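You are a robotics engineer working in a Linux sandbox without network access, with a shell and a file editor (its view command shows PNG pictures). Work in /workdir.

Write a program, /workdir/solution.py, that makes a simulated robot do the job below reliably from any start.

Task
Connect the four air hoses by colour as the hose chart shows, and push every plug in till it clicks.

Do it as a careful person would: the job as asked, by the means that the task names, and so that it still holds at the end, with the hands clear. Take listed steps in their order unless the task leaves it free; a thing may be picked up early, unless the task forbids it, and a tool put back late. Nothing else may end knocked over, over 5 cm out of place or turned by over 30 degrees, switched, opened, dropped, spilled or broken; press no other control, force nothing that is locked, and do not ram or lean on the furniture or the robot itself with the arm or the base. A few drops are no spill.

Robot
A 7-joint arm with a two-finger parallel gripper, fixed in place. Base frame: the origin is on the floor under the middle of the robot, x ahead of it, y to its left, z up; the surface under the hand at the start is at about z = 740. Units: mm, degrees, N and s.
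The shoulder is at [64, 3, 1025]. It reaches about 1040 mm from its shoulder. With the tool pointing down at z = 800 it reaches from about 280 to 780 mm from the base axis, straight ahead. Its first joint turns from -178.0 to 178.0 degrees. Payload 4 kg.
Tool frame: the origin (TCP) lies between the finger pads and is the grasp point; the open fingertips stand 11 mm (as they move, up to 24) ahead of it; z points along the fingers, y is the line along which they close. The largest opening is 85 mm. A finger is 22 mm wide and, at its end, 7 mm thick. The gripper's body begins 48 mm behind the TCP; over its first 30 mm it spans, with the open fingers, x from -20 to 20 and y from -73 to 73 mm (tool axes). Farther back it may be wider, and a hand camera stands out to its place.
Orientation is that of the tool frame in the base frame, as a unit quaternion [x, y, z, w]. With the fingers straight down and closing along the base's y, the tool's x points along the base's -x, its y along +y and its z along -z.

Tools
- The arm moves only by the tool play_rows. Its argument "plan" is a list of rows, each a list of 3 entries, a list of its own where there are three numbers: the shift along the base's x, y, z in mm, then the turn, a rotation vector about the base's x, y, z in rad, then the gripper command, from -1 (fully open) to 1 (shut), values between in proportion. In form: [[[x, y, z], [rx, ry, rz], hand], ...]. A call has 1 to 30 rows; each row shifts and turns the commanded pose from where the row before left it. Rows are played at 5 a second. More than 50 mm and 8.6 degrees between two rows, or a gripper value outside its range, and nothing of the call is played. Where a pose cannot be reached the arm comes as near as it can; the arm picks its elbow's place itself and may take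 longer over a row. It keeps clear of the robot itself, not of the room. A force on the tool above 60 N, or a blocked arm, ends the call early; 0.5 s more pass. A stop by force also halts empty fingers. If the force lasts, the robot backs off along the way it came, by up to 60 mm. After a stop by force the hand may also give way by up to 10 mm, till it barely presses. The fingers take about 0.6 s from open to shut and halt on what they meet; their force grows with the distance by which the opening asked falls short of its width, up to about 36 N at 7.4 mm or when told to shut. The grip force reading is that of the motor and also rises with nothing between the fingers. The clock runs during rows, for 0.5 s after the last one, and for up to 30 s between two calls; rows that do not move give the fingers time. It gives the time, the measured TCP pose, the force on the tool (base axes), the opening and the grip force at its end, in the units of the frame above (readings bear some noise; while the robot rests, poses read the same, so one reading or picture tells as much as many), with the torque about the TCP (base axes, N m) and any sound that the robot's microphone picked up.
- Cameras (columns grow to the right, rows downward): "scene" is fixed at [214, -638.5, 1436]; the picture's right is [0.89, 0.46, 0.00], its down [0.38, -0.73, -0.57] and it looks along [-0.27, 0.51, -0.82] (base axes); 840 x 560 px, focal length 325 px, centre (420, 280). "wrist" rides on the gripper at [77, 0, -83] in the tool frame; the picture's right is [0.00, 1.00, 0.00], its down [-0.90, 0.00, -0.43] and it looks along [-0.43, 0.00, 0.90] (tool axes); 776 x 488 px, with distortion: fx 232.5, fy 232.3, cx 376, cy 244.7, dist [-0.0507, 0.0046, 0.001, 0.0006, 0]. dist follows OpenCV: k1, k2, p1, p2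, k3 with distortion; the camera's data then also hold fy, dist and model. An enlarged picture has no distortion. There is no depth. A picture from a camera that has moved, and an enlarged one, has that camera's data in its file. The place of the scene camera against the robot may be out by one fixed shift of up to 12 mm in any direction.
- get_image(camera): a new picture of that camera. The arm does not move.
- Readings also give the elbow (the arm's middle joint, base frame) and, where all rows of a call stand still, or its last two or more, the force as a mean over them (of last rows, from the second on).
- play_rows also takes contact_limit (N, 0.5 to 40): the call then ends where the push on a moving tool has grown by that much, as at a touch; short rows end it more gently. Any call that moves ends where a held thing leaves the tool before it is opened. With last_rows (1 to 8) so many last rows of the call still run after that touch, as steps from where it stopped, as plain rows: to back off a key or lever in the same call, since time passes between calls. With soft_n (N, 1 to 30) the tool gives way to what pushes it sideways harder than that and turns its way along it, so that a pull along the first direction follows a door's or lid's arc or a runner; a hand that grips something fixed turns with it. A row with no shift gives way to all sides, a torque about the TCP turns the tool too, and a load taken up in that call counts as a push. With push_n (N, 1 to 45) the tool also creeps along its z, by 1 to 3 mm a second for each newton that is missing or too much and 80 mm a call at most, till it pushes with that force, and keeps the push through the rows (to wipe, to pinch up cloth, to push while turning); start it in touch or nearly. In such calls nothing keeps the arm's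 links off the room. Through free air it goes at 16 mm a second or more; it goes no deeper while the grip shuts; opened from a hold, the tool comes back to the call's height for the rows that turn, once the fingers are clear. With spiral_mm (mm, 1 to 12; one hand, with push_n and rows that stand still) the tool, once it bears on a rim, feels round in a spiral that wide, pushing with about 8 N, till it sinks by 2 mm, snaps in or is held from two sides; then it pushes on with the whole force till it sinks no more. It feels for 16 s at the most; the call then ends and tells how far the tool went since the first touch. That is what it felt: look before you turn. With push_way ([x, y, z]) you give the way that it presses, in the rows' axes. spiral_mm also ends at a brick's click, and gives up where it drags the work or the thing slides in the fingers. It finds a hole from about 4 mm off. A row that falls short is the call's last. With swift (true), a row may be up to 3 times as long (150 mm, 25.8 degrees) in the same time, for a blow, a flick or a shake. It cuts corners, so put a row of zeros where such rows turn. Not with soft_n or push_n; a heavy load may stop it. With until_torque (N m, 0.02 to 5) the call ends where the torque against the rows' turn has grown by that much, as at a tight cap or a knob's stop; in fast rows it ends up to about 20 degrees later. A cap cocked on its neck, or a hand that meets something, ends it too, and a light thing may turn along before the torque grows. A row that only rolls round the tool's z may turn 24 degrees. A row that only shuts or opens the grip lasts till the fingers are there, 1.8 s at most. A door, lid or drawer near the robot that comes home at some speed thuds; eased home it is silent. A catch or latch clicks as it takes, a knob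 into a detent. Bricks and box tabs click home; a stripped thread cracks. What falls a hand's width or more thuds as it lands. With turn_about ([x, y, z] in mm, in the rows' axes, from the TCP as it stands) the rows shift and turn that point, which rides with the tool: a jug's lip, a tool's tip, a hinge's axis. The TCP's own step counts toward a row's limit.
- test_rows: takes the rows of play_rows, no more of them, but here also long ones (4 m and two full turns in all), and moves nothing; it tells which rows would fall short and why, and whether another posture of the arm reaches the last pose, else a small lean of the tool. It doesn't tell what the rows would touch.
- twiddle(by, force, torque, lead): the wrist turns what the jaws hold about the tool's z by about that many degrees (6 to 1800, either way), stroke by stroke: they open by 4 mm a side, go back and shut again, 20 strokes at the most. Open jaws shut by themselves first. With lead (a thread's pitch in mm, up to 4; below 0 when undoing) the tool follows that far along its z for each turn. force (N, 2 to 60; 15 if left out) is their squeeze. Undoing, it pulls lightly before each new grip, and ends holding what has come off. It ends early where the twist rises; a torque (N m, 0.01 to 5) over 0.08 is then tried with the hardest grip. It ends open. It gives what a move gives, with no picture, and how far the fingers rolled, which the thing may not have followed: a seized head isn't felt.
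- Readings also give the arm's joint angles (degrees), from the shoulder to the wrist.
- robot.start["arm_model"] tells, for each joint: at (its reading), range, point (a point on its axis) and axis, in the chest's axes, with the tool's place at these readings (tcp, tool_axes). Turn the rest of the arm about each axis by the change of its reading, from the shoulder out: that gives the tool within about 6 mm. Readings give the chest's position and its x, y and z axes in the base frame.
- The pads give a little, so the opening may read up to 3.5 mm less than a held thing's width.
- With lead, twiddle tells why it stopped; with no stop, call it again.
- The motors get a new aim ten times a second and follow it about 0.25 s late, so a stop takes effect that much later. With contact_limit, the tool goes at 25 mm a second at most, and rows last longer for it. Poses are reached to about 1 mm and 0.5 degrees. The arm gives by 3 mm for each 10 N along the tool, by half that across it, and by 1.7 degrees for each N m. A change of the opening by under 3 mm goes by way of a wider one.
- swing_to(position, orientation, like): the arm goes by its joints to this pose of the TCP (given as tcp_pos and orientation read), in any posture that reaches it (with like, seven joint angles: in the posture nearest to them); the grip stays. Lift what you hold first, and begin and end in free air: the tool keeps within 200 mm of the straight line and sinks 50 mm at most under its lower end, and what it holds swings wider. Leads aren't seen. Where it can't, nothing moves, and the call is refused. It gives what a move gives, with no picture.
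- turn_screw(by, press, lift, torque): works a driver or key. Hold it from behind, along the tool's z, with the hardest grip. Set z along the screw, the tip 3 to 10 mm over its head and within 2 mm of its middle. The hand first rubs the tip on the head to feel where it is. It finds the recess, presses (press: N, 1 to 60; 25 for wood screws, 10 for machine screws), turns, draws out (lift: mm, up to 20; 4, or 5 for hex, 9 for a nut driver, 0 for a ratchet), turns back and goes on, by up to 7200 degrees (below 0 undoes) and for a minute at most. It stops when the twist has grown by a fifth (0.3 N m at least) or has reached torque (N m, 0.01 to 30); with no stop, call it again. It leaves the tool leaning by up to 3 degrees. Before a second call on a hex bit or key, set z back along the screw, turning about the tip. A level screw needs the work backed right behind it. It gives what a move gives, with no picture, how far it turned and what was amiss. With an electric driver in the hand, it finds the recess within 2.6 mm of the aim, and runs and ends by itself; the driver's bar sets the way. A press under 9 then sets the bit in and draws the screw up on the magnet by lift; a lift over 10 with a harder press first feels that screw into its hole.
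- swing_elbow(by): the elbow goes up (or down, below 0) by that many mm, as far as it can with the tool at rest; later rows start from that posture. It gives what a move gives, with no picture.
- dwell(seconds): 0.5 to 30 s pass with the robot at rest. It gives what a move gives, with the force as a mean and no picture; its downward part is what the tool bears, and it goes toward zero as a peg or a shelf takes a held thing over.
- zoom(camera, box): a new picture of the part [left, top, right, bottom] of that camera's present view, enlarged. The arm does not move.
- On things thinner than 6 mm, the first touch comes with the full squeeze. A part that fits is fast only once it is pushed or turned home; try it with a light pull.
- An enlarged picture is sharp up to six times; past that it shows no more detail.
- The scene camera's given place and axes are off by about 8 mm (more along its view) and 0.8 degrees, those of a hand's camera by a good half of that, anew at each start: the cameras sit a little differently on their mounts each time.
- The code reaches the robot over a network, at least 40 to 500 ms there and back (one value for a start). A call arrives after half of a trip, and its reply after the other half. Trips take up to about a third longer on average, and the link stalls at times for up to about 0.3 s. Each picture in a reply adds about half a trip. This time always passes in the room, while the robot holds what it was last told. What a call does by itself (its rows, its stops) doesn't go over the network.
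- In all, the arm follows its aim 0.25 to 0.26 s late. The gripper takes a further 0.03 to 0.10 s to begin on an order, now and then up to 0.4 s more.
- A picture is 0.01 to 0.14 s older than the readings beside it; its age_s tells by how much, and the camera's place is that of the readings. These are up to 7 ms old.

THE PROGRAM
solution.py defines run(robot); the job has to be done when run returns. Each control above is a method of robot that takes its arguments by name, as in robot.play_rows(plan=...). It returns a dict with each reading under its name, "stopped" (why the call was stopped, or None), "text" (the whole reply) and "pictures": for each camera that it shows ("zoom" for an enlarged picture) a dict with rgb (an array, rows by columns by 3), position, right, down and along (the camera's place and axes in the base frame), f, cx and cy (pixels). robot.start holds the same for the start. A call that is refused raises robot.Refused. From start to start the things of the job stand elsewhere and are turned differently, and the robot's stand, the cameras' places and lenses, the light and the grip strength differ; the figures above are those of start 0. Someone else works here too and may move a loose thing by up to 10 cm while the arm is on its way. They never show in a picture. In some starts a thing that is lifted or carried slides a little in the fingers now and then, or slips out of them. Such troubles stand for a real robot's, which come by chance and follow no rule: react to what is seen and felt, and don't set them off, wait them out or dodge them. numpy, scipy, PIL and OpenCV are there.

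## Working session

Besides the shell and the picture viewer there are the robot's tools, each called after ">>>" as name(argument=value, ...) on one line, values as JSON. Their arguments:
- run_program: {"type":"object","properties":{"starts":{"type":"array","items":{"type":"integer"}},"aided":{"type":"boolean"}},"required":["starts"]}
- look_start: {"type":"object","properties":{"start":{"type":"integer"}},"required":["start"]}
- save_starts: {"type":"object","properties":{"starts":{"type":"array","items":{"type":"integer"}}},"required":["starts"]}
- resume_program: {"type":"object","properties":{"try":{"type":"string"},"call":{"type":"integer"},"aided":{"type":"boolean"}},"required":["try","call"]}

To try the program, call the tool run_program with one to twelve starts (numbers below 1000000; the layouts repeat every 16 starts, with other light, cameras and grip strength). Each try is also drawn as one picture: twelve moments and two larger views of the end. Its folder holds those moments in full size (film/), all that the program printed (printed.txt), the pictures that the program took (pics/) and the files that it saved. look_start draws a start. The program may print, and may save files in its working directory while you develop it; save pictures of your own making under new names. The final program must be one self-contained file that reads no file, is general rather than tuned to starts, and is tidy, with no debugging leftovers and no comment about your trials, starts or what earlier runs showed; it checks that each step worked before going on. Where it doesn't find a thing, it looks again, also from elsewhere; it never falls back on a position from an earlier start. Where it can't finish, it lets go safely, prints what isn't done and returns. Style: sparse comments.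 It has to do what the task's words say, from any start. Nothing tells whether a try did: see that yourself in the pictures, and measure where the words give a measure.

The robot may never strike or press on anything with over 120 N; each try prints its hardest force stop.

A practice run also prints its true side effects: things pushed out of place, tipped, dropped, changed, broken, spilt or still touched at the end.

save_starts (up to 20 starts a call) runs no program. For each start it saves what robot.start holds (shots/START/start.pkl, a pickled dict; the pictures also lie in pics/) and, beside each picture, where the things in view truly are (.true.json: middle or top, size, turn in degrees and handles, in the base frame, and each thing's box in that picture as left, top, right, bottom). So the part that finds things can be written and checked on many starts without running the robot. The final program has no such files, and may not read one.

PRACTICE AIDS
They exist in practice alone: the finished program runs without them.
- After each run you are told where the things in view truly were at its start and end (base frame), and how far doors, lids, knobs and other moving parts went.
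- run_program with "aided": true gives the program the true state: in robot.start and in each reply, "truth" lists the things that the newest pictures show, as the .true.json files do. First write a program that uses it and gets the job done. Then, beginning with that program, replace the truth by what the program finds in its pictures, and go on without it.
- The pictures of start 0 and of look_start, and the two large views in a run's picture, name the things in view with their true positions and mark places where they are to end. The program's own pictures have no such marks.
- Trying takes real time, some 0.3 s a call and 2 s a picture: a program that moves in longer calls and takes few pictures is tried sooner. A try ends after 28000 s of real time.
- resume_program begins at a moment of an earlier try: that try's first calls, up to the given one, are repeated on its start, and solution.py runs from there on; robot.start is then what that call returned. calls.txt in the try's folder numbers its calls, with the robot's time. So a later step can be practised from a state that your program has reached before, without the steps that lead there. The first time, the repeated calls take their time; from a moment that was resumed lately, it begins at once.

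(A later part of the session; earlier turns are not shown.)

```bash
cd /workdir && cat src/e_plan.py
```

```text
def holding(lean, flip, back):
    """A plug in the tool frame: its middle and axes (free side, across, nose).

    With `lean` 0 the fingers come square to its axis; with 55 they come from over its tail.
    `flip` says on which side the camera is, `back` how much nearer to the tail they grip.
    """
    s, c = np.sin(np.radians(lean)), np.cos(np.radians(lean))
    nose, free = np.array([flip * c, 0, s]), np.array([flip * s, 0, -c])
    depth = FINGER_TIP * c + FINGER_HALF * abs(s) - 6
    return Pose((16 * s + back) * nose - depth * free, frame(nose, free))


def tool_for(hold, centre, axes):
    R = axes @ hold.R.T
    return Pose(centre - R @ hold.p, R)


def axes_of(plug):
    return frame(plug.axis, plug.free)


class Planner:
    """Chooses grips and ways; costs are about 1 for each thing that is a bit awkward."""

    # A plug for a port is gripped so far back that the fingers clear the port's rim.
    GRIPS = [(lean, flip, back) for lean, back in ((55, 0), (45, 2.5), (35, 4.5), (22, 4), (10, 3.5))
             for flip in (1, -1)]
    LOOSE_GRIPS = list(itertools.product((50, 30, 0, -25, -45), (1, -1), (0, 6, -4)))
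    HOSE_GRIPS = list(itertools.product((0, 25, -25), (1, -1), (0,)))

    def __init__(self, mover):
        self.mover, self.world, self.failed = mover, mover.world, []

    def crowding(self, balls):
        """How deep the spheres press into hoses."""
        depth = np.maximum(6 - self.world.hose_gap(balls), 0)
        return np.sqrt(depth.max()) * 0.5 + depth.max(-1).mean() / 12

    def awkwardness(self, *poses):
        return np.mean([self.mover.postures(pose)[1].min(initial=np.inf) for pose in poses])

    def pick_cost(self, hold, opening, plug):
        world, pose = self.world, tool_for(hold, plug.centre, axes_of(plug))
        way = placed(hand_model(opening), pose) + np.outer([0, 15, 35, 70], [0, 0, 1, 0])[:, None]
        slack = 0 if plug.lead else np.clip(HEX_FLAT + 1 - world.room_at(plug.centre), 0, 4)
        room, height = world.gap(way, table=False) + slack, way[..., 2] - way[..., 3] - world.table
        pads, rest = room[:, :N_TIPS].min(), min(room[:, N_TIPS:].min(), height[:, N_TIPS:].min())
        if pads < 0.5 or rest < 2.5 or height.min() < -1.5:
            return np.inf
        closing = np.array([placed(hand_model(w)[:N_TIPS], pose) for w in np.linspace(8, opening, 4)])
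        pinch = 7 * ramp(world.hose_gap(closing).min(), 4, 1)
        tight = 2 * ramp(pads, 4, 0.5) + 2 * ramp(rest, 8, 2.5)
        return pinch + tight + self.crowding(way[:, N_TIPS:]) + self.awkwardness(pose, shifted(pose, 30 * UP))

    def picks(self, colour, plug, grips):
        """(cost, hold, opening) for each of the grips in which the plug can be taken."""
        self.world.mind_hoses(colour, plug)
        found = {}
        for grip in grips:
            hold = holding(*grip)
            cost, opening = min((self.pick_cost(hold, w, plug) + (28 - w) / 6, w) for w in (28, 22))
            cost += sum(1.5 + 3 * (angle_between(nose, hold.R[:, 2]) < 15)
                        for centre, nose in self.failed if dist(centre, plug.centre) < 15)
            if np.isfinite(cost):
                found[grip] = cost, hold, opening
        return found

    def seat(self, hold, name, yaw):
        return tool_for(hold, self.world.ports[name] + SEATED * UP, aimed(yaw, 0))

    def seat_cost(self, hold, name, yaw):
        pose = self.seat(hold, name, yaw)
        way = [shifted(pose, by) for by in (0, 25 * UP, 55 * UP, -20 * pose.R[:, 2], -40 * pose.R[:, 2])]
        hand = placed(hand_model(26), stacked(way))
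        room = self.world.gap(hand, skip=name).min()
        if room < 6:
            return np.inf
        return 2 * ramp(room, 13, 6) + self.crowding(hand) + self.awkwardness(way[0], way[2], way[4])

    def seats(self, colour, name):
        """For each grip, (cost, yaw) of the ways to put a plug into a port."""
        self.world.mind_hoses(colour)
        found = {}
        for grip in self.GRIPS:
            costs = [(self.seat_cost(holding(*grip), name, yaw) + (55 - grip[0]) / 22, yaw)
                     for yaw in np.arange(0, 360, 10.)]
            found[grip] = sorted(c for c in costs if np.isfinite(c[0]))
        return found

    def way_up(self, pose, height, upright, first):
        """Poses that lead out by `first` and up to a height, with the tool turning upright or not."""
        (yaw, tilt), low = aim_of(pose.R), pose.p + first
        rise = max(height - low[2], 10)
        return [Pose(low, pose.R)] + [
            self.mover.arm.reachable(Pose(low + UP * rise * t, aimed(yaw, tilt * (1 - upright * t))))
            for t in steps(max(rise, 3 * abs(tilt) * upright))]

    def way_across(self, a, b, swing):
        (yaw, tilt), more = aim_of(a.R), aim_of(b.R)[1] - aim_of(a.R)[1]
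        return [self.mover.arm.reachable(Pose(a.p + (b.p - a.p) * t, aimed(yaw + swing * t, tilt + more * t)))
                for t in steps(max(dist(a.p, b.p), 3 * (abs(swing) + abs(more))))]

    def carry(self, colour, move, worst):
        """The best Way for a move that costs less than `worst`, or None."""
        world, plug, end, best = self.world, move.plug, move.end, None
        world.mind_hoses(colour)
        anchor, start = world.anchor(colour), tool_for(move.hold, plug.centre, axes_of(plug))
        model = np.vstack([hand_model(16), plug_model(move.hold.p, move.hold.R[:, 2])])
        # A nose that may lie under something is drawn back first.
        back = -15 * plug.axis * (not plug.lead and world.room_at(plug.centre + NOSE_END * plug.axis) < 6)
        extra = wrap(aim_of(end.R)[0] - aim_of(start.R)[0] - move.easy)
        extras = [extra] + [extra - 360 * np.sign(extra)] * int(abs(extra) > 90)
        aside = (end.R @ move.hold.R)[:, 0] * 60 - 18 * UP
        rises, sides = ((100, 135, 175, 220), (0, 1)) if move.port else ((30, 70, 120, 180), (0,))
        variants = [(abs(rise - 0.7 * plug.lead) / 150 + abs(x) / 100 + 0.1 * (1 - a + b) + 0.5 * side,
                     rise, x + move.easy, a, b, side)
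                    for rise, x, a, b, side in itertools.product(rises, extras, (1, 0), (0, 1), sides)]
        for cost, rise, swing, upright_a, upright_b, side in sorted(variants):
            if cost + 0.8 > worst:
                break
            up = self.way_up(start, world.middle[2] + rise, upright_a, 30 * UP + back)
            down = self.way_up(end, world.middle[2] + rise, upright_b, 30 * UP + side * aside)[::-1]
            poses = up + self.way_across(up[-1], down[0], swing) + down[1:] + [shifted(end, 12 * UP)] * side
            balls = placed(model, stacked(poses))
            room = world.gap(balls).min(1)
            if (room < np.minimum(12, min(room[0], room[-1]) - 1)).any():
                continue
            if anchor is not None:
                stretch = dist(balls[:, -1, :3], anchor)
                if stretch.max() > max(TETHER - 0.8 * plug.lead, stretch[0] + 8):
                    continue
            cost += 2 * self.crowding(balls[len(up) - 1:-1] + [0, 0, 0, 8]) + ramp(room[1:-1].min(), 30, 12)
            poses = [shifted(start, 4 * UP + back), *poses, end]
            run = cost + 0.8 < worst and self.mover.track(poses, self.mover.joints, 0.3)
            if run and cost + run[1] / 4 < worst:
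                worst = cost + run[1] / 4
                best = Way(worst, poses, run[0], len(up))
        return best

    def best_move(self, colour, moves):
        best = None
        for k, move in enumerate(sorted(moves, key=lambda m: m.cost)[:40]):
            if best and (move.cost + 1.2 > best.cost or k > 12):
                break
            way = self.carry(colour, move, best.cost - move.cost if best else np.inf)
            if way:
                best = move._replace(cost=move.cost + way.cost, way=way)
        return best

    def easy_swing(self, colour, plug, others, name):
        """The turn about the upright that suits the hose as the plug goes to a port."""
        anchor, port = self.world.anchor(colour), self.world.ports[name]
        if anchor is not None:
            away = bearing(plug.centre - anchor)
            return wrap(away - bearing(plug.axis)) + wrap(bearing(port - anchor) - away)
        # The hose springs towards its other end, which is to stay clear of the blocks.
        for other in others:
            across = np.cross(UP, plug.axis)
            across *= np.sign(across @ (other.centre - plug.centre))
            return wrap(bearing(self.world.outward(plug.centre)) - bearing(across))
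        return 0.

    def direct(self, colour, plugs, name, seats):
        """The best way to take one of the plugs and put it straight into the port, or None."""
        moves = []
        for plug in plugs:
            others = [p for p in plugs if p is not plug]
            easy = self.easy_swing(colour, plug, others, name)
            left = sum(2 * ramp(self.world.room_at(p.centre), 60, 15) for p in others)
            for grip, (cost, hold, opening) in self.picks(colour, plug, self.GRIPS).items():
                ranked = sorted(seats[grip], key=lambda s: s[0] + abs(wrap(s[1] - bearing(plug.axis) - easy)) / 100)
                moves += [Move(cost + more + left + k / 20, plug, hold, opening,
                               shifted(self.seat(hold, name, yaw), HOVER * UP), easy, name)
                          for k, (more, yaw) in enumerate(ranked[:9:2])]
        return self.best_move(colour, moves)

    def crosses(self, colour, line):
        """Whether a line passes over a hose of another colour that has a loose end."""
        loose = [p for c, p in self.world.traces.items() if c != colour and len(p)
                 and list(self.world.seated.values()).count(c) < 2]
        return bool(loose) and cKDTree(flat(np.vstack(loose))).query(flat(line))[0].min() < 14

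    def resting_places(self, colour, plug, seats, apart):
        """(cost, plug) of places beside the blocks from which a plug goes easily into a port."""
        world, places = self.world, []
        world.mind_hoses(colour)
        anchor = world.anchor(colour)
        for u, v in itertools.product((-390, -350, -310, -270, -230, 230, 270, 310, 350, 390), range(-100, 101, 40)):
            centre = flat(world.middle) + world.right * u + world.back * v + UP * (world.table + HEX_FLAT)
            cost = dist(centre, plug.centre) / 150
            if anchor is not None:
                crossing = self.crosses(colour, np.linspace(anchor, centre, 30)[6:])
                if dist(centre, anchor) > TETHER - 35 or (crossing and apart):
                    continue
                cost += 3 * crossing + 2 * ramp(dist(centre, anchor), 240, 120)
                cost += abs(v - 1.2 * (anchor - world.middle) @ world.back) / 120
            for way in heading(np.arange(0, 360, 30.)):
                around = np.array([[*(centre + s * way), 0] for s in (-60, -30, 0, 30)])
                more = 3 * ramp(world.hose_gap(around).min(), 40, 10)
                more += angle_between(way, flat(plug.axis)) / (60 if anchor is None else 200)
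                if anchor is not None:
                    more += angle_between(way, flat(centre - anchor)) / 40
                if world.gap(around, table=False).min() > 25:
                    places.append((cost + more, Plug(centre, way)))
        ease = {grip: ways[0][0] for grip, ways in seats.items() if ways}
        grips, rated = sorted(ease, key=ease.get)[:5], []
        for cost, place in sorted(places, key=lambda p: p[0])[:60]:
            askew = [place._replace(axis=turn(UP, off) @ place.axis) for off in (-12, 12)]
            later = min([ease[grip] + max(self.pick_cost(holding(*grip), 28, p) for p in askew) for grip in grips],
                        default=0)
            if np.isfinite(later):
                rated.append((cost + later, place))
            if len(rated) >= 20:
                break
        rated.sort(key=lambda p: p[0])
        return [(cost - rated[0][0], place) for cost, place in rated[:8]]

    def shift(self, colour, plugs, seats, apart=False):
        """The best way to lay a plug where it is easier to take, held by itself or by its hose, or None."""
        moves, places = [], None
        for plug in plugs:
            if places is None or not plug.lead:
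                places = self.resting_places(colour, plug, seats, apart)
            picks = self.picks(colour, plug, self.HOSE_GRIPS if plug.lead else self.LOOSE_GRIPS)
            picks = [(cost + abs(lean) / 60 + abs(back) / 4 + plug.lead / 50, hold, opening)
                     for (lean, _, back), (cost, hold, opening) in picks.items()]
            self.world.mind_hoses(colour)
            for (cost, hold, opening), (more, place) in itertools.product(
                    sorted(picks, key=lambda p: p[0])[:6], places):
                place = place._replace(centre=place.centre - 0.7 * plug.lead * place.axis)
                more += self.pick_cost(hold, 26, place)
                if np.isfinite(more):
                    end = tool_for(hold, place.centre + 10 * UP, axes_of(place))
                    moves.append(Move(cost + more, plug, hold, opening, end, 0.))
        return self.best_move(colour, moves)
```

```bash
cd /workdir && cat src/f_work.py
```

```text
class Worker:
    """Does the job, plug by plug."""

    def __init__(self, robot):
        self.mover = Mover(robot)
        self.world = self.mover.world
        self.planner = Planner(self.mover)
        self.links, self.last_seen, self.shifts = {}, {}, 0

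    def free_ports(self, colour):
        return [name for name in self.links[colour] if name not in self.world.seated]

    def next_port(self, colour):
        """A first end goes to the port on the hose's own side, so the other is not dragged among the blocks."""
        out = self.world.outward(self.last_seen[colour])
        return max(self.free_ports(colour), key=lambda name: self.world.ports[name] @ out)

    def look_over(self, place, k, facing=None):
        """Go to the k-th of three places from which to see `place` and the ports."""
        world = self.world
        aim = flat(0.65 * place + 0.35 * world.middle) + UP * (world.table + 30)
        out = world.outward(place)
        way = -UP + (-0.2 * out, 0.15 * out + 0.3 * world.back, 0.15 * out - 0.25 * world.back)[k]
        show = [place] * 4 + [place + 70 * heading(a) for a in (0., 90., 180., 270.)]
        show += [world.ports[name] + 30 * UP for name in "14AD"]
        floor = world.top_near(aim, 500) + 50
        self.mover.look_at(aim, (350, 390, 430, 480), way, facing, floor, np.array(show) if facing is None else None)
        return self.mover.picture()

    def spots(self, view, colour, place, on_blocks=False):
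        """Likely loose plugs in a view, the best first."""
        found = plug_spots(view, colour, self.world, colour == "black" and not on_blocks)
        tops = [self.world.ports[n] + UP * h for n in self.world.seated for h in (5, 20, 35)]
        found = [s for s in found if all(angle_between(s.centre - view.pos, t - view.pos) > 1.6 for t in tops)]
        return sorted(found, key=lambda s: dist(s.centre, place) / 1200 - s.score)

    def inspect(self, colour, place, thorough):
        """Trace the hoses round a place from three sides; returns the loose plugs of one colour."""
        world, wanted = self.world, len(self.free_ports(colour))
        for _ in range(2):
            views = [self.look_over(place, 0)]
            spots = self.spots(views[0], colour, place, thorough)
            spots = [s for s in spots if s.score > (0.33 if thorough else 0.48)][:wanted + (3 if thorough else 1)]
            if not spots and wanted == 2:
                return []
            if thorough or not spots or dist(spots[0].centre, place) < 120:
                break
            place = spots[0].centre
        close = [(spot, []) for spot in spots if dist(spot.centre, place) < 330]
        for k in range(3):
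            if k:
                views.append(self.look_over(place, k))
            for spot, zooms in close:
                ray = unit(views[0].pos - spot.centre)
                zooms.append(self.mover.zoom(np.array([spot.centre, spot.centre + 60 * ray]), 42))
        world.traces = {c: trace_hose(views, c, world) for c in COLOURS}
        plugs = [fit_plug(zooms, spot, colour, world) for spot, zooms in close]
        note("inspect", colour, *[tell(world, p) for p in plugs], {c: (len(p), int(p[:, 2].max(initial=0))) for c, p in world.traces.items()})  # dbg
        keep("inspect", dict(colour=colour, place=place, views=[(v.picture, v.hand) for v in views], close=[(tuple(s), [(v.picture, v.hand) for v in z]) for s, z in close], seated=dict(world.seated), joints=self.mover.joints))  # dbg
        for other in COLOURS:
            if other != colour and self.free_ports(other):
                seen = [s for s in self.spots(views[0], other, place) if s.score > 0.7][:2]
                if seen:
                    self.last_seen[other] = seen[0].centre
                    ends = [s.centre + t * s.axis for s in seen for t in (-21, -16, 16, 21)]
                    world.traces[other] = np.vstack([world.traces[other], ends])
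        world.mind_hoses()
        found = []
        for plug in sorted(plugs, key=lambda p: -p.score):
            loose = all(dist(plug.centre, world.ports[n] + SEATED * UP) > 12 for n in world.seated)
            if plug.score > LIKELY and loose and all(dist(plug.centre, p.centre) > 12 for p in found):
                found.append(plug)
        return found[:wanted]

    def trace_more(self, place):
        """Add to the traces what the hand hid, by looking with it turned round."""
        facing = bearing(self.mover.pose.R[:, 0]) + 180
        views = [self.look_over(place, k, facing) for k in (2, 1, 0)]
        self.world.traces = {c: np.vstack([points, trace_hose(views, c, self.world)])
                             for c, points in self.world.traces.items()}
        self.world.mind_hoses()
        keep("more", dict(place=place, views=[(v.picture, v.hand) for v in views]))  # dbg

    def loose_part(self, colour):
        """The course of a hose that is plugged in at one end, from its other end on."""
        anchor = self.world.anchor(colour)
        return [] if anchor is None else hose_line(self.world.traces[colour], anchor)[::-1]

    def find(self, colour):
        """The loose plugs of a colour; none if only the hose that leads to one can be made out."""
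        world = self.world
        places = [self.last_seen[colour]] if colour in self.last_seen else []
        places += [flat(world.middle) + UP * world.table + world.right * u + world.back * v
                   for u, v in ((-240, 0), (240, 0), (0, -60), (0, 90), (-380, 0), (380, 0))]
        for thorough, place in itertools.product((False, True), places):
            plugs = self.inspect(colour, place, thorough)
            line = [] if plugs else self.loose_part(colour)
            if len(line) > 45:
                self.last_seen[colour] = flat(line[0]) + UP * world.table
                plugs = self.inspect(colour, self.last_seen[colour], True)
                if not plugs and len(self.loose_part(colour)) > 45:
                    return []
            if plugs:
                self.last_seen[colour] = np.mean([p.centre for p in plugs], 0)
                return plugs
        raise Trouble(f"no loose {colour} plug was found")

    def look_closely(self, colour, plug):
        """The plug as it shows from just above."""
        view = self.mover.zoom(plug.centre, 40)
        keep("near", dict(colour=colour, plug=tuple(plug), view=(view.picture, view.hand)))  # dbg
        if plug.lead:
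            return plug
        patch = Patch(view, plug.centre, colour)
        seen = match_plug([patch], plug, (3, 3, 0, 6, 0))
        moved = seen.centre - plug.centre
        note("near", moved @ axes_of(plug), angle_between(seen.axis, plug.axis), seen.score)  # dbg
        if seen.score < LIKELY - 0.05 or np.linalg.norm(moved) > 10:
            if patch.tint_match(plug.centre[None], plug.axis[None])[0] < 0.3:
                raise Trouble(f"the {colour} plug is no longer where it was")
            return plug
        # From low behind, the camera tells little about the place along the plug.
        if abs(unit(view.pos - plug.centre) @ plug.axis) > 0.75:
            return seen._replace(centre=seen.centre - plug.axis * (moved @ plug.axis))
        return seen

    def take(self, colour, move):
        """Grip the plug or its hose; returns how it sits in the hand."""
        mover, way = self.mover, move.way
        mover.grip(move.opening)
        self.world.mind_hoses()
        down, postures = way.poses[way.rising:0:-1], way.postures[way.rising:0:-1]
        mover.travel(down[0], postures[0])
        if mover.follow(down[1:], postures[1:], 2) < len(down) - 1:
            raise Trouble("the hand met something on its way down")
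        seen = self.look_closely(colour, move.plug)
        pose = tool_for(move.hold, seen.centre, axes_of(seen))
        mover.glide([shifted(pose, 14 * UP)], 4)
        mover.trim(shifted(pose, 14 * UP), 1.3)
        mover.glide([pose], 3, 3.)
        note("down", mover.pose.p - pose.p, mover.state["stopped"])  # dbg
        if not mover.state["stopped"] and mover.pose.p[2] > pose.p[2] + 0.8:
            mover.glide([pose], 3, 1.)
        if mover.pose.p[2] > pose.p[2] + 2.2:
            raise Trouble("the fingers met something beside the plug")
        middle = (seen.centre - mover.pose.p) @ mover.pose.R * [1, 0, 1]
        nose = seen.axis @ mover.pose.R * [1, 0, 1]
        mover.grip(0)
        note("width", mover.width, mover.force)  # dbg
        if not self.holds(move):
            raise Trouble(f"the fingers did not close on the {colour} end alone")
        return Pose(middle, frame(nose, move.hold.R[:, 0]))

    def holds(self, move):
        low, high = HOSE_WIDTHS if move.plug.lead else PLUG_WIDTHS
        return low < self.mover.width < high

    def clicked(self, since):
        events = [s for s in self.mover.sounds[since:] if "snap" in s or "click" in s or "pop" in s]
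        return bool(events) and "pop" not in events[-1]

    def push(self, force, **options):
        self.mover.call("play_rows", plan=[self.mover.row()] * 8, push_n=force, push_way=[0, 0, -1], **options)
        note("pushed", force, (self.mover.pose.p - self.aim.p) @ self.aim.R, self.mover.force, self.mover.sounds[-1:], self.mover.state["stopped"], self.mover.width)  # dbg

    def insert(self, colour, move, hold):
        mover, yaw = self.mover, aim_of(move.end.R @ move.hold.R)[0]
        seat = self.planner.seat(hold, move.port, yaw)
        self.aim = Pose(seat.p, aimed(yaw, 0))  # dbg
        hover, since = shifted(seat, HOVER * UP), len(mover.sounds)

        def stuck():
            off = mover.pose.p - seat.p
            return not self.clicked(since) and self.holds(move) and abs(off[2]) < 7 and np.hypot(*off[:2]) < 9

        for spiral in (5, 9):
            mover.settle(hover)
            view = mover.zoom(np.array([self.world.ports[move.port], self.world.ports[move.port] + 50 * UP]), 22)  # dbg
            keep("hover", dict(colour=colour, hold=tuple(hold), pose=tuple(mover.pose), name=move.port, width=mover.width, view=(view.picture, view.hand)))  # dbg
            note("hover", mover.pose.p - hover.p)  # dbg
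            mover.glide([shifted(seat, 4 * UP)], 4, 2.)
            note("touch", (mover.pose.p - seat.p) @ aimed(yaw, 0), mover.force)  # dbg
            self.push(14, spiral_mm=spiral)
            if stuck():
                self.push(20)
            if self.clicked(since):
                self.world.plug_in(move.port, colour)
                note("SEATED", move.port)  # dbg
                return
            mover.glide([shifted(mover.pose, UP * (hover.p[2] - mover.pose.p[2]))], 15, 5.)
            if not self.holds(move):
                break
        raise Trouble(f"the {colour} plug did not click into port {move.port}")

    def lay(self, pose):
        """Lower what is held from just above the table till it lies."""
        self.mover.glide([shifted(pose, -10.5 * UP)], 2.5, 2.)

    def climb_out(self, firsts):
        """Rise till no hose can still hang on the hand; false if something holds it."""
        mover, world, best = self.mover, self.world, None
        height = max(world.top_near(mover.pose.p, 250) + 50, world.middle[2] + (ARCH + 30) * bool(world.seated))
        for k, (first, upright) in enumerate(itertools.product(firsts, (0, 1))):
            poses = self.planner.way_up(mover.pose, height, upright, first)
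            room = world.gap(placed(hand_model(26), stacked(poses))).min()
            run = mover.track(poses, mover.joints, 6)
            cost = k + (run[1] if run else 100) + 50 * (room < 1)
            if best is None or cost < best[0]:
                best = cost, poses, run and run[0]
        return mover.follow(best[1], best[2], 3) == len(best[1])

    def unhook(self):
        """Give way to a hose that pulls on the hand, and move out from under it."""
        mover = self.mover
        pull = mover.force
        note("UNHOOK", pull, mover.state["wrist_torque"], mover.state["stopped"])  # dbg
        if np.linalg.norm(pull) > 2:
            slack = shifted(mover.pose, 35 * unit(pull))
            lever = np.cross(pull, mover.state["wrist_torque"])
            mover.glide([slack, shifted(slack, -60 * unit(flat(lever)))], 4)

    def withdraw(self, from_port):
        """Let go and get the hand out into free air."""
        self.mover.grip(26)
        firsts = [-d * self.mover.pose.R[:, 2] for d in (40, 25)] if from_port else [30 * UP]
        for _ in range(5):
            if self.climb_out(firsts):
                break
            self.unhook()
            firsts = [10 * UP]

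    def perform(self, colour, move):
        """Take a hose's end to its port or resting place; if that fails, lay it back."""
        mover, way, back, at_port = self.mover, move.way, [], False
        note("PLAN", colour, move.port, "cost", move.cost, "lean", round(np.degrees(np.arcsin(move.hold.R[2, 2]))), "flip", int(np.sign(move.hold.R[0, 2])), "lead", move.plug.lead, "from", tell(self.world, move.plug), "to", tell(self.world, Plug(move.end.p + move.end.R @ move.hold.p, (move.end.R @ move.hold.R)[:, 0 if move.port else 2])), "easy", round(move.easy), "top", round(max(q.p[2] for q in way.poses) - self.world.middle[2]))  # dbg
        try:
            hold = self.take(colour, move)
            back = [shifted(mover.pose, 10 * UP)]
            passed = mover.follow(way.poses, way.postures, 6)
            back = way.poses[1:passed][::-1] + back
            if not self.holds(move):
                self.last_seen[colour] = flat(mover.pose.p) + UP * self.world.table
                raise Trouble(f"the {colour} end slipped in the fingers")
            if passed < len(way.poses):
                raise Trouble(f"the {colour} end was held up on its way")
            if move.port:
                self.insert(colour, move, hold)
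                self.shifts, at_port = 0, True
            else:
                self.lay(move.end)
                self.last_seen[colour] = move.end.p
                self.shifts += 1
        except Trouble:
            self.planner.failed.append((move.plug.centre, move.hold.R[:, 2]))
            if back and mover.width > HOSE_WIDTHS[0] and mover.pursue(back, 6):
                self.lay(back[-1])
                self.last_seen[colour] = move.plug.centre
            raise
        finally:
            self.withdraw(at_port)

    def choose_shift(self, colour, plugs, seats, apart=False):
        """The best way to move a loose end into the open: by its plug or else by its hose."""
        move = self.planner.shift(colour, plugs, seats, apart)
        if move is None or move.cost > 7:
            if len(self.loose_part(colour)) < 70:
                self.trace_more(self.last_seen[colour])
            points = self.world.traces[colour]
            lines = [hose_line(points, p.centre + FERRULE_END * p.axis) for p in plugs] or [self.loose_part(colour)[6:]]
            holds = [hold for line in lines for hold in hose_holds(line, points, self.world)]
            other = self.planner.shift(colour, holds, seats, apart)
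            note("shift", move and move.cost, "drag", other and other.cost)  # dbg
            if other and (move is None or other.cost + 1 < move.cost):
                return other
        return move

    def advance(self, colour):
        """Put an end of the hose into its port, or lay it where that gets easier."""
        snapshot(self)  # dbg
        plugs = self.find(colour)
        name = self.next_port(colour)
        seats = self.planner.seats(colour, name)
        move = self.planner.direct(colour, plugs, name, seats)
        least = min([ways[0][0] for ways in seats.values() if ways], default=0) + 3 * self.shifts
        if move is None or move.cost > least + 7:
            other = self.choose_shift(colour, plugs, seats)
            note("direct", move and move.cost, "least", least, "shift", other and other.cost)  # dbg
            if other and (move is None or other.cost + least + 2 < move.cost):
                move = other
        if move is None:
            raise Trouble(f"the {colour} plug cannot be reached")
        self.perform(colour, move)

    def connect(self, colour, left):
        """Work on a hose till only `left` of its ends are loose."""
        self.shifts = 0
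        for _ in range(7):
            if len(self.free_ports(colour)) > left:
                try:
                    self.advance(colour)
                except Trouble as trouble:
                    note("TROUBLE", trouble)  # dbg
                    continue

    def put_by(self, colour):
        """Leave a hose's second end out in the open; false if it stays in the way of another hose."""
        snapshot(self)  # dbg
        planner = self.planner
        try:
            plugs = self.find(colour)
            if plugs and self.world.room_at(plugs[0].centre) > 90:
                if not planner.crosses(colour, self.world.traces[colour]):
                    return True
            move = self.choose_shift(colour, plugs, planner.seats(colour, self.next_port(colour)), True)
            if move:
                self.perform(colour, move)
            return bool(move)
        except Trouble as trouble:
            note("TROUBLE", trouble)  # dbg
            return True

    def check_ports(self):
        """Look at the ports from two sides."""
        world, mover, views = self.world, self.mover, []
        for way in (0.45 * world.back + 0.3 * world.right, 0.45 * world.back - 0.45 * world.right):
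            ports = np.array(list(world.ports.values()))
            mover.look_at(world.middle, (280, 330, 380, 430), way - UP, None, world.top_near(world.middle, 400) + 50, ports)
            views.append([mover.zoom(np.array([world.ports[n] + 15 * UP for n in row]), 35) for row in (VALVE, GRIPPER + CYLINDER)])
        keep("final", dict(seated=world.seated, views=[[(v.picture, v.hand) for v in vs] for vs in views]))  # dbg

    def work(self):
        self.mover.grip(28)
        self.links = survey(self.mover)
        keep("world", dict(ports=self.world.ports, back=self.world.back, chart=self.world.chart, mount=self.mover.mount, links=self.links))  # dbg
        self.connect_all()

    def connect_all(self):
        """All first ends go in before any hose arches over the blocks; short spans come before long ones."""
        order = sorted(COLOURS, key=lambda c: dist(*(self.world.ports[name] for name in self.links[c])) // 20)
        for colour in order:
            self.connect(colour, 1)
            if len(self.free_ports(colour)) == 1 and not self.put_by(colour) and colour in order[:2]:
                self.connect(colour, 0)
        for colour in order:
            self.connect(colour, 0)
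        self.check_ports()


def run(robot):
    worker = Worker(robot)
    worker.work()
    print(sorted(worker.world.seated))
```

```bash
cd /workdir && cat src/d_sight.py && cat dev/brief.py dev/debug.py dev/build.py
```

```text
def tint_map(rgb, colour, table):
    """Like colourness; black also takes in its grey glare, judged against the `table` pixels."""
    if colour != "black" or table.sum() < 50:
        return colourness(rgb, colour)
    ground, light = np.median(rgb[table], 0) + 8, rgb.astype(np.float32) + 8
    bluer = light[..., 2] / light[..., 0] * ground[0] / ground[2]
    glare = colourness(rgb, colour, 0.75 * ground.max()) * ramp(bluer, 1.06, 1.15)
    return np.maximum(colourness(rgb, colour, 0.47 * ground.max()), glare).astype(np.float32)


def plug_spots(view, colour, world, hide_blocks):
    """Rough plugs of this colour that the view shows, as if they lay on the table."""
    points = grid(flat(world.middle) + UP * (world.table + 8), world.right, world.back, 700, 420, 1.5)
    shown = view.sees(points, world.chart_boxes[:1] + world.boxes * hide_blocks)
    tint = tint_map(view.cut(points), colour, shown & (dist(points, world.middle) < 330))
    tint = np.where(shown, tint, np.float32(0.25 if colour == "black" else 0))
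    x, y = np.meshgrid(np.arange(-15, 16) * 1.5, np.arange(15, -16, -1) * 1.5)
    angles, scores = np.arange(0, 180, 15.), []
    for a in np.radians(angles):
        s, t = abs(x * np.cos(a) + y * np.sin(a)), abs(y * np.cos(a) - x * np.sin(a))
        inside = (s < 11) & (t < 6.5)
        around = ((s < 12) & (t > 10) & (t < 15)) | ((s > 15) & (s < 21) & (t < 9))
        kernel = inside / inside.sum() - 1.2 * around / around.sum()
        scores.append(cv2.filter2D(tint, -1, kernel.astype(np.float32)))
    score, angle = np.max(scores, 0), angles[np.argmax(scores, 0)]
    spots = []
    for r, c in zip(*peaks(score, 11, 0.33)):
        if all(dist(points[r, c], s.centre) > 12 for s in spots):
            spots.append(Plug(points[r, c], turn(UP, angle[r, c]) @ world.right, 0., score[r, c]))
    return spots


class Patch:
    """The part of a view round a plug, made ready for matching a model to it."""

    STEP, HALF = 0.25, 55.

    def __init__(self, view, centre, colour):
        self.eye, self.range = view.pos, dist(centre, view.pos)
        self.axes = frame(centre - view.pos, view.axes[:, 0])
        points = grid(centre, self.axes[:, 0], -self.axes[:, 1], self.HALF, self.HALF, self.STEP)
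        rgb = view.cut(points)
        self.shown = cv2.erode(view.sees(points).astype(np.float32), np.ones((7, 7)))
        self.tint = cv2.GaussianBlur(tint_map(rgb, colour, self.shown > 0), (0, 0), 0.8 / self.STEP)
        self.edges = []
        for blur in (1.1, 0.4):
            t = edge_tensor(rgb, blur / self.STEP)
            crest = cv2.dilate(t[..., 2], np.ones((int(3 * blur / self.STEP) | 1,) * 2))
            self.edges.append(t[..., :2] / (crest + (0.05 * self.STEP / blur) ** 2)[..., None])

    def locate(self, points):
        c = (points - self.eye) @ self.axes
        return (c[..., :2] * self.range / c[..., 2:] + self.HALF) / self.STEP

    def tint_match(self, centre, axis):
        side = unit(np.cross(axis, self.eye - centre))
        marks = np.array([(s, t, 1 / 9) for s in (-9, 0, 9) for t in (-5.5, 0, 5.5)]
                         + [(s, t, -1 / 10) for s in (-8, 0, 8) for t in (-11, 11)]
                         + [(s, t, -1 / 10) for s in (-18, 18) for t in (-6.5, 6.5)]
                         + [(s, 0, w) for s, w in ((-28, 0.15), (-33, 0.1), (30, -0.15), (35, -0.1))])
        uv = self.locate(centre[:, None] + marks[:, :1] * axis[:, None] + marks[:, 1:2] * side[:, None])
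        shown = sample(self.shown, uv)
        return (sample(self.tint, uv) * shown + 0.4 * (1 - shown) * (marks[:, 2] > 0)) @ marks[:, 2]

    def edge_match(self, centre, axis, roll, free, level):
        sight = unit(self.eye - centre)[:, None]
        centre, axis = centre[:, None], axis[:, None]
        level_side = unit(np.cross(axis, free))
        a = np.radians(roll[:, None] + 60 * np.arange(6))[..., None]
        corner = np.cos(a) * level_side + np.sin(a) * np.cross(level_side, axis)
        following = np.roll(corner, -1, 1)
        front = np.sum((corner + following) * sight, -1) > 0
        towards = np.sum(axis * sight, -1)
        side = unit(np.cross(axis, sight))
        marks = []
        for s in (-9, -3, 3, 9):
            other = np.roll(front, 1, 1)
            marks.append((centre + s * axis + HEX_CORNER * corner, axis, (front ^ other) + 0.35 * (front & other)))
        for end in (-1, 1):
            other = end * towards > 0
            marks.append((centre + end * HEX_HALF * axis + HEX_CORNER * (corner + following) / 2,
                          following - corner, (front ^ other) + 0.7 * (front & other)))
        slant = np.sqrt(1 - towards ** 2) / np.maximum(abs(towards), 0.01)
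        for tip, radius in ((NOSE_END, NOSE_RADIUS), (FERRULE_END, FERRULE_RADIUS)):
            nearer, stem = tip * towards > 0, abs(tip) - HEX_HALF
            for s, t in itertools.product((2, 6), (-1, 1)):
                marks.append((centre + (tip - s * np.sign(tip)) * axis + t * radius * side, axis,
                              0.7 * (nearer | ((stem - s) * slant > HEX_FLAT))))
            rim = np.cross(side, axis) * (radius * np.sign(-tip * towards))[..., None]
            marks.append((centre + tip * axis + rim, side, nearer | (stem * slant + radius > HEX_FLAT)))
        points = np.concatenate([m[0] for m in marks], 1)
        ways = np.concatenate([np.broadcast_to(m[1], m[0].shape) for m in marks], 1)
        weight = np.concatenate([np.broadcast_to(m[2], m[0].shape[:2]) for m in marks], 1)
        uv = self.locate(points)
        d = unit(self.locate(points + 0.1 * ways) - uv)
        t, shown = sample(self.edges[level], uv), sample(self.shown, uv)
        value = t[..., 0] * (d[..., 1] ** 2 - d[..., 0] ** 2) - 2 * t[..., 1] * d[..., 0] * d[..., 1]
        return np.sum((value * shown + 0.25 * (1 - shown)) * weight, 1) / weight.sum(1)


def climb(worth, spread, rounds, rng):
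    """Search round zero for the highest worth, narrowing the spread round by round."""
    mean, cover = np.zeros(len(spread)), np.diag(np.square(spread))
    best, top = mean, -np.inf
    for _ in range(rounds):
        x = np.vstack([best, rng.multivariate_normal(mean, cover, 260)])
        value = worth(x)
        elite = x[np.argsort(-value)[:26]]
        best, top = elite[0], value.max()
        mean, cover = elite.mean(0), 0.75 * np.cov(elite.T) + 0.25 * cover
    return best, top


def match_plug(patches, guess, spread):
    """Match the plug's model to the patches.

    `spread` is how far it may be off: along and across its axis, along the first line of sight
    (mm), in heading and in slope (degrees).
    """
    rng, ray = np.random.default_rng(0), unit(patches[0].eye - guess.centre)
    side = unit(np.cross(guess.free, guess.axis))

    def moved(x):
        centre = guess.centre + x[:, :3] @ np.array([guess.axis, side, ray])
        axis = unit(guess.axis + np.radians(x[:, 3:5]) @ np.array([side, np.cross(guess.axis, side)]))
        return centre, axis, guess.roll + x[:, 5]

    def worth(x, level, share):
        centre, axis, roll = moved(x)
        match = [p.edge_match(centre, axis, roll, guess.free, level) + share * p.tint_match(centre, axis) for p in patches]
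        return np.mean(match, 0) / (1 + share) + 0.012 * np.cos(np.radians(6 * x[:, 5]))

    best = climb(lambda x: worth(x, 0, 1), [*spread, 25], 9, rng)[0]
    x = best + np.array([[0, t, 0, 0, 0, roll] for t in np.linspace(-1, 1, 21) * spread[1] for roll in range(-30, 30, 5)])
    best = x[worth(x, 1, 0.3).argmax()]
    more, score = climb(lambda x: worth(best + x, 1, 0.3), [*np.minimum(spread, [0.5, 0.4, 1.5, 2, 4]), 6], 8, rng)
    return Plug(*(v[0] for v in moved((best + more)[None])), score, guess.free)


def fit_plug(views, spot, colour, world):
    """The plug at a spot, lying on the table or, if the views show so, raised above it."""
    patches = [Patch(view, spot.centre, colour) for view in views]
    ray = patches[0].eye - spot.centre
    ray /= ray[2]
    low = spot.centre + ray * (world.table + HEX_FLAT - spot.centre[2])
    ends = [Plug(low, sign * unit(flat(spot.axis))) for sign in (1, -1)]
    lying = max((match_plug(patches, end, (3, 3, 0, 12, 0)) for end in ends), key=lambda p: p.score)
    if len(views) == 1:
        return lying
    tries = [(patches, lying._replace(centre=lying.centre + 2 * ray))]
    if lying.score < SURE:
        tries += [(patches, Plug(lying.centre + 6 * ray, unit(sign * lying.axis - 0.35 * UP))) for sign in (1, -1)]
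        centres = low + np.arange(4, 150, 1.5)[:, None] * ray
        shown = [sample(tint_map(v.rgb, colour, v.unhidden() > 0), v.project(centres[:, None] + np.linspace(
            -7, 7, 5)[:, None] * spot.axis)).mean(1) for v in views[1:]]
        centre = centres[ndimage.gaussian_filter1d(np.mean(shown, 0), 2).argmax()]
        patches = [Patch(view, centre, colour) for view in views]
        tries += [(patches, Plug(centre, unit(end.axis + slope * UP))) for end in ends for slope in (0, -0.7, 0.7)]
    raised = max((match_plug(*args, (2, 2, 4, 8, 14)) for args in tries), key=lambda p: p.score)
    higher = raised.centre[2] > world.table + HEX_FLAT + (4 if lying.score >= SURE else 1.5)
    return raised if higher and raised.score > lying.score + 0.03 else lying


def hose_mask(view, colour):
    """The pixels that show a hose of this colour."""
    disc = cv2.getStructuringElement(cv2.MORPH_ELLIPSE, (15, 15))
    if colour == "black":
        light = view.rgb.max(2).astype(np.float32) + 8
        tinted = np.max([excess(view.rgb, c) for c in COLOURS[:3]], 0) > 0.17
        return (light < 0.66 * cv2.morphologyEx(light, cv2.MORPH_CLOSE, disc)) & ~tinted & (light < 125)
    more = cv2.GaussianBlur(excess(view.rgb, colour), (0, 0), 0.6)
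    return (more > 0.1) & (cv2.morphologyEx(more, cv2.MORPH_TOPHAT, disc) > 0.11)


def trace_hose(views, colour, world):
    """Points in space at which the views agree on a hose of this colour."""
    masks = [hose_mask(view, colour) for view in views]
    clear = [view.unhidden(world.chart_boxes[:1]) for view in views]
    apart = [cv2.distanceTransform((~mask).astype(np.uint8), cv2.DIST_L2, 3) for mask in masks]
    heights, found = world.table + np.arange(2, 330, 2.), [np.zeros((0, 3))]
    for i, view in enumerate(views):
        inside = cv2.distanceTransform((masks[i] & (clear[i] > 0)).astype(np.uint8), cv2.DIST_L2, 3)
        rows, cols = np.nonzero((inside > 0) & (inside >= cv2.dilate(inside, np.ones((3, 3))) - 0.4))
        rays = view.rays(np.column_stack([cols, rows]))
        rays = rays[rays[:, 2] < -0.3][::1 + len(rows) // 5000]
        if not len(rays):
            continue
        points = view.pos + rays[:, None] * ((heights - view.pos[2]) / rays[:, 2:])[..., None]
        misfit, witnesses = np.zeros(points.shape[:2]), 0
        for j in set(range(len(views))) - {i}:
            uv = views[j].project(points)
            shown = (sample(clear[j], uv) > 0) & (views[j].depth(points) > 60)
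            misfit += np.where(shown, np.minimum(sample(apart[j], uv), 6), 1.4)
            witnesses = witnesses + shown
        misfit += 9 * (witnesses == 0) + (heights > world.table + 8) * 0.7 + (heights - world.table) / 900
        points = points[np.arange(len(points)), misfit.argmin(1)]
        sure = np.take_along_axis(witnesses, misfit.argmin(1)[:, None], 1)[:, 0] > 1
        found.append(points[(misfit.min(1) < 2.6) & (sure | (points[:, 2] < world.table + 8))])
    points = np.vstack(found)
    points = points[dist(flat(points), flat(world.middle)) < 650]
    solid = world.gap(np.column_stack([points, np.zeros(len(points))]), table=False)
    points = points[solid > (9 if colour == "black" else 0)]
    if not len(points):
        return points
    tree = cKDTree(points)
    _, part = connected_components(tree.sparse_distance_matrix(tree, 10), directed=False)
    parts = [points[part == k] for k in np.flatnonzero(np.bincount(part) >= 8)]
    parts = [p for p in parts if p[:, 2].min() < world.table + 125]
    if colour == "black":
        parts = [p for p in parts if p[:, 2].min() < world.table + 12 or np.ptp(p, axis=0).max() > 45]
    return np.vstack([points[:0]] + parts)


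def hose_line(points, start):
    """The course of a traced hose from one of its ends, in steps of 5 mm."""
    nodes = np.vstack([start, np.unique(np.round(points / 4), axis=0) * 4])
    hops = dist(nodes[:, None], nodes)
    cost, before = dijkstra(hops * (1 + hops / 12) * (hops < 75), indices=0, return_predecessors=True)
    length, shown = np.zeros(len(nodes)), np.zeros(len(nodes))
    for i in np.argsort(cost)[1:np.isfinite(cost).sum()]:
        hop = hops[i, before[i]]
        length[i], shown[i] = length[before[i]] + hop, shown[before[i]] + min(hop, 20 - 0.5 * hop)
    path = [int(np.argmax(shown * (length < 520)))]
    while path[-1]:
        path.append(before[path[-1]])
    marks = np.arange(0, length[path[0]] + 1, 5.)
    line = np.column_stack([np.interp(marks, length[path[::-1]], x) for x in nodes[path[::-1]].T])
    return ndimage.gaussian_filter1d(line, 1.2, axis=0, mode="nearest")


def hose_holds(line, points, world):
    """Places to take hold of a hose whose line begins at its loose plug."""
    holds = []
    for i in (5, 8, 11, 14, 18, 22, 27, 32, 38, 44):
        if i + 3 < len(line) and np.sum(dist(points, line[i]) < 7) >= 4:
            axis, floor = unit(line[i - 3] - line[i + 3]), world.floor_under(line[i], 16)
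            if line[i, 2] < floor + 9:
                axis = unit(flat(axis))
            if abs(axis[2]) < 0.8 and line[i, 2] > floor - 4:
                centre = np.r_[line[i, :2], max(line[i, 2] - 6, floor + 6.8)]
                holds.append(Plug(centre, axis, lead=5. * i - FERRULE_END))
    return holds
import sys,re
# brief.py [-a] dirs : condensed log; repeated trouble cycles are folded
for d in sys.argv[1:]:
    d,_,rng=d.partition(':');lo,hi=(map(int,rng.split('-')) if rng else (0,9999))
    print('==',d);out=[]
    for l in open(d+'/log.txt'):
        m=re.match(r'\[(\d+)\]',l)
        if m and not lo<=int(m[1])<=hi: continue
        if re.search(r'labels|chart|hover|touch|\] down .*None|\] width 1[3-6]|\] near|SEATED|calibration',l): continue
        l=re.sub(r"\{'red.*",'',l.strip());l=re.sub(r'stopped in row \d+: ','',l);l=re.sub(r'; the commanded pose (now lies.*?got|is now the measured one)','',l)
        l=l.replace('the force on the tool changed by as much as was asked','LIMIT').replace('it sank and bears again, or is held from two sides','SANK').replace('|0.00)',')').replace(' lead 0.0','').replace(',-0','').replace(',0|','|').replace(',0)',')').replace('inspect','I').replace(' flip ','/').replace('lean ','')
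        l=re.sub(r' +',' ',l);l=re.sub(r' \([^)]*\|0\.[0-3]\d\)','',l)
        m=re.match(r"\[\d+\] pushed 14 \[(.*?)\] \[.*\] \['snap'\] SANK ([\d.]+)",l)
        if m and 'PLAN' in out[-1]: out[-1]+=' OK['+' '.join('%.0f'%float(x) for x in m[1].split())+']';continue
        if 'PLAN' in l and out and ' I ' in out[-1]: out.pop()
        out.append(l[:190])
    last={}
    for l in out:
        k=re.sub(r'[-\d.]+','',l)
        if not('PLAN' in l or 'pushed' in l):
            last[k]=last.get(k,0)+1
            if last[k]>2: continue
        else: last={}
        print(l)


import pickle, time, os
np.set_printoptions(precision=2, suppress=True, linewidth=220)
_log = None
VERBOSE = False
_t0 = time.time()
_n = [0]
def note(*a):
    global _log
    if _log is None:
        import sys
        _log = sys.stdout if os.environ.get('OFFLINE') else open('log.txt', 'w')
    print('[%d]' % _n[0], *[round(float(x), 2) if isinstance(x, (float, np.floating)) else x for x in a], file=_log, flush=True)
def trace(control, args, r):
    _n[0] += 1
    with open('trace.txt', 'a') as f:
        a = {k: (len(v) if k == 'plan' else v) for k, v in args.items() if k not in ('position', 'orientation', 'like')}
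        ex = {k[:20]: str(v)[:70] for k, v in r.items() if k not in ('stopped', 'text', 'time_s', 'tcp_pos', 'orientation', 'contact_force', 'wrist_torque', 'width', 'gripper_force', 'joint angles', 'elbow', "joints allow a turn about the tool's z of", 'chest position', 'chest axes', 'truth', 'pictures', 'taken')}
        print(_n[0], '%.0f' % (time.time() - _t0), control, a, r.get('time_s'), r.get('tcp_pos'), r.get('contact_force'), r.get('width'), np.round(r.get('joint angles', [])).astype(int), ex, file=f)
    if r.get('truth') and r.get('pictures'):
        pickle.dump(r['truth'], open('truth%03d.pkl' % _n[0], 'wb'))
    if 'pop' in str(r.get('heard', '')) or 'thud' in str(r.get('heard', '')): note('HEARD', r['heard'])
def keep(name, obj):
    try: pickle.dump(obj, open('%s_%03d.pkl' % (name, _n[0]), 'wb'))
    except Exception as e: note('keep failed', e)
def snapshot(worker):
    m = worker.mover
    def plain(o): return {k: v for k, v in vars(o).items() if k not in ('mover', 'world', 'planner', 'robot', 'arm', 'hoses', 'start', 'lens', 'state', 'aim')}
    keep('snap', dict(worker=plain(worker), world=plain(worker.world), mover=plain(m), failed=worker.planner.failed, state={k: v for k, v in m.state.items() if k != 'pictures'}))
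    if not os.path.exists('start.pkl'): pickle.dump(m.start, open('start.pkl', 'wb'))
class _Shim:
    def __init__(self, robot, start): self._r, self.start = robot, start
    def __getattr__(self, k): return getattr(self._r, k)
def restore(robot, path):
    d = pickle.load(open(path, 'rb'))
    w = Worker(_Shim(robot, pickle.load(open(os.path.dirname(path) + '/start.pkl', 'rb'))))
    vars(w).update(d['worker']); vars(w.world).update(d['world']); vars(w.mover).update(d['mover']); w.mover.state = d['state']; w.planner.failed = d['failed']
    w.world.mind_hoses()
    _n[0] = int(path[-7:-4])
    return w
def tell(world, p):
    d = p.centre - world.ports['1']
    return '(%.0f,%.0f,%.0f|%.0f,%.0f|%.2f)' % (d @ world.right, d @ world.back, p.centre[2] - world.table, wrap(bearing(p.axis) - bearing(world.right)), np.degrees(np.arcsin(p.axis[2])), p.score)
_run = run
def guarded(f):
    try: f()
    except Exception as e:
        import traceback
        note('CRASH', traceback.format_exc()); print('CRASH', repr(e))
def run(robot): guarded(lambda: _run(robot))
import sys,glob,re
# build.py final | dev [extra files]
mode=sys.argv[1]
src=''.join(open(f).read() for f in sorted(glob.glob('/workdir/src/*.py')))
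if mode=='final':
    src=''.join(l for l in src.splitlines(True) if not l.rstrip().endswith('# dbg'))
    src=re.sub(r'except Trouble as trouble:\n(\s+)(continue|pass)',r'except Trouble:\n\1\2',src)
    open('/workdir/solution.py','w').write(src)
else:
    src+=open('/workdir/dev/debug.py').read()
    open('/workdir/dev/sol.py','w').write(src)
    for f in sys.argv[2:]: src+='\n\n'+open(f).read()
    open('/workdir/solution.py','w').write(src)
compile(src,'solution.py','exec')
```

```bash
cd /workdir && python3 dev/brief.py runs/015_start5 runs/015_start1 | cut -c1-230
```

```text
== runs/015_start5
[48] PLAN red A cost 2.05 55/1 from (-140,-153,7|-23|0.74) to (-35,-160,90|90) easy 113 top 100 OK[-1 1 1]
[86] PLAN red None cost 2.14 -25/1 from (-101,-122,7|90|0.65) to (-261,-180,17|-150) easy 0 top 30
[115] PLAN green D cost 4.0 35/-1 from (273,-118,7|-153|0.67) to (210,-159,91|120) easy -117 top 100 OK[1 1 0]
[148] PLAN green None cost 3.25 30/-1 from (216,-77,7|-170|0.66) to (439,-180,17|-30) easy 0 top 30
[177] PLAN blue 1 cost 1.84 55/1 from (-187,44,7|15|0.71) to (0,0,90|-50) easy -105 top 100 OK[1 0 2]
[210] PLAN blue None cost 1.07 0/1 from (-140,4,7|-125|0.72) to (-221,20,17|-180) easy 0 top 30
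[238] I black (338,-103,7|-171|0.64) (360,-139,7|-139|0.46) 
[246] shift 8.17 drag 2.77
[246] direct 11.58 least 0.0 shift 2.77
[246] PLAN black None cost 2.77 0/-1 lead 77.0 from (412,-93,7|-165) to (426,-106,17|120) easy 0 top 70
[256] width 3.4 [-0.3 0.1 -0.4]
[279] PLAN black 4 cost 2.13 45/1 from (393,-39,7|114|0.62) to (180,0,90|140) easy 0 top 100 OK[2 -1 1]
[309] I black 
[327] I black (306,-118,9|-58,-2|0.60) (59,-156,7|84|0.44) 
[335] shift 8.75 drag 2.37
[335] PLAN black None cost 2.37 25/1 lead 47.0 from (284,-79,7|-70,-24) to (366,-20,17|0) easy 0 top 30
[345] width 2.9 [ 0.4 -0.2 0.1]
[367] PLAN red 2 cost 6.93 22/-1 from (-260,-180,7|161|0.67) to (60,91|-50) easy -102 top 100 OK[0 0 2]
[405] I green (351,-153,10|-0,-10|0.68) 
[405] direct 11.3 least 0.75 shift 1.23
[405] PLAN green None cost 1.23 -25/1 from (351,-153,10|-0,-10|0.68) to (439,-140,17|0) easy 0 top 30
[432] I green (358,-155,7|11|0.68) 
[432] direct None least 3.75 shift 0.41
[432] PLAN green None cost 0.41 0/1 from (358,-155,7|11|0.68) to (439,-140,17|0) easy 0 top 30
[457] I green (358,-153,7|11|0.69) 
[457] direct None least 6.75 shift 0.41
[457] PLAN green None cost 0.41 0/1 from (358,-153,7|11|0.69) to (439,-140,17|0) easy 0 top 30
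[483] I green (358,-153,7|11|0.68) 
[483] direct None least 9.75 shift 0.41
[483] PLAN green None cost 0.41 0/1 from (358,-153,7|11|0.68) to (439,-140,17|0) easy 0 top 30
[508] I green (358,-153,7|10|0.67) 
[508] direct None least 12.75 shift 0.4
[508] PLAN green None cost 0.4 0/1 from (358,-153,7|10|0.67) to (439,-140,17|0) easy 0 top 30
[534] I green (359,-154,7|9|0.65) 
[534] direct None least 15.75 shift 0.39
[534] PLAN green None cost 0.39 0/1 from (359,-154,7|9|0.65) to (439,-140,17|0) easy 0 top 30
[559] I green (359,-152,7|9|0.67) 
[559] direct None least 18.75 shift 0.39
[559] PLAN green None cost 0.39 0/1 from (359,-152,7|9|0.67) to (439,-140,17|0) easy 0 top 30
[584] I blue (-223,20,7|-157|0.68) 
[584] direct 9.88 least 0.01 shift 0.46
[584] PLAN blue None cost 0.46 0/1 from (-223,20,7|-157|0.68) to (-221,-60,17|-150) easy 0 top 30
[612] PLAN blue C cost 6.3 55/1 from (-222,-59,7|-138|0.68) to (150,-160,91|170) easy 92 top 100
[627] stopped LIMIT [ 1. 2.6 -1.7] 16.0
[636] TROUBLE the blue end was held up on its way
[648] I blue (-220,-58,7|-171|0.68) 
[648] direct 10.84 least 3.0 shift 2.91
[648] PLAN blue None cost 2.91 0/1 from (-220,-58,7|-171|0.68) to (-221,-20,17|-180) easy 0 top 30
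[673] PLAN blue C cost 9.89 55/1 from (-222,-19,7|180|0.68) to (150,-160,91|170) easy 133 top 100
[688] stopped LIMIT [ 1.1 2.7 -1.2] 15.9
[697] TROUBLE the blue end was held up on its way
[706] I blue (-222,-18,7|176|0.70) 
[706] direct 17.36 least 9.02 shift 1.88
[706] PLAN blue None cost 1.88 0/1 from (-222,-18,7|176|0.70) to (-221,20,17|-180) easy 0 top 30
[732] PLAN blue C cost 5.94 55/1 from (-221,21,7|162|0.66) to (150,-160,91|150) easy 151 top 100 OK[1 -0 2]
[760] PLAN black B cost 6.74 55/1 from (413,-18,7|8|0.64) to (25,-160,90|-20) easy -142 top 135 OK[-1 2 1]
== runs/015_start1
[44] PLAN red A cost 1.82 55/1 from (-160,-120,7|25|0.67) to (-35,-160,90|-56) easy -115 top 100 OK[1 -0 3]
[77] PLAN red None cost 1.88 -25/1 from (-113,-161,7|109|0.67) to (-261,-180,17|-166) easy 0 top 30
[104] I green (197,-56,7|-146|0.70) (223,-93,7|-146|0.68) 
[104] direct 8.01 least 0.0 shift 1.5
[104] PLAN green None cost 1.5 0/1 from (223,-93,7|-146|0.68) to (319,-180,17|134) easy 0 top 30
[131] PLAN green D cost 6.83 22/-1 from (313,-181,7|-169|0.66) to (210,-160,91|154) easy -101 top 100 OK[1 -3 3]
[163] I green (196,-53,7|150|0.72) 
[163] shift None drag 5.36
[163] PLAN green None cost 5.36 25/1 lead 47.0 from (235,-75,7|148) to (335,-3,17|44) easy 0 top 30
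[170] width 3.0 [0.8 0.2 0.4]
[201] PLAN blue 1 cost 3.92 35/1 from (-70,-123,7|-17|0.72) to (0,0,90|-26) easy 0 top 100 OK[2 -2 1]
[228] I blue 
[240] I blue (-42,-60,7|-88|0.68) 
[240] TROUBLE no free place to look from
[255] I black (296,-111,7|150|0.59) (319,-72,7|148|0.56) 
[255] TROUBLE no free place to look from
[270] I black (296,-111,7|150|0.59) (319,-72,7|148|0.59) 
[351] PLAN red 2 cost 2.79 55/1 from (-259,-181,7|160|0.70) to (60,91|-16) easy -101 top 100 OK[1 -1 2]
[386] PLAN green 3 cost 3.65 55/1 from (362,37,7|52|0.61) to (120,91|-26) easy 67 top 100 OK[1 0 1]
[413] I blue 
[424] I blue (-43,-61,7|-87|0.58) 
[424] direct None least 0.0 shift 2.48
[424] PLAN blue None cost 2.48 0/-1 from (-43,-61,7|-87|0.58) to (-221,20,17|164) easy 0 top 30
[452] PLAN blue C cost 5.96 45/1 from (-222,20,7|174|0.68) to (150,-160,90|-146) easy 139 top 220 OK[1 -0 3]
[487] PLAN black 4 cost 4.28 35/1 from (297,-111,7|150|0.63) to (180,90|-36) easy -60 top 100 OK[4 1 -2]
[507] pushed 20 [3.63 0.74 1.74] [-3.6 5.8 19.4] ['snap'] None 14.1
[519] PLAN black B cost 3.9 22/1 from (310,-69,7|60|0.64) to (25,-160,90|-56) easy -194 top 135 OK[-0 1 1]
```

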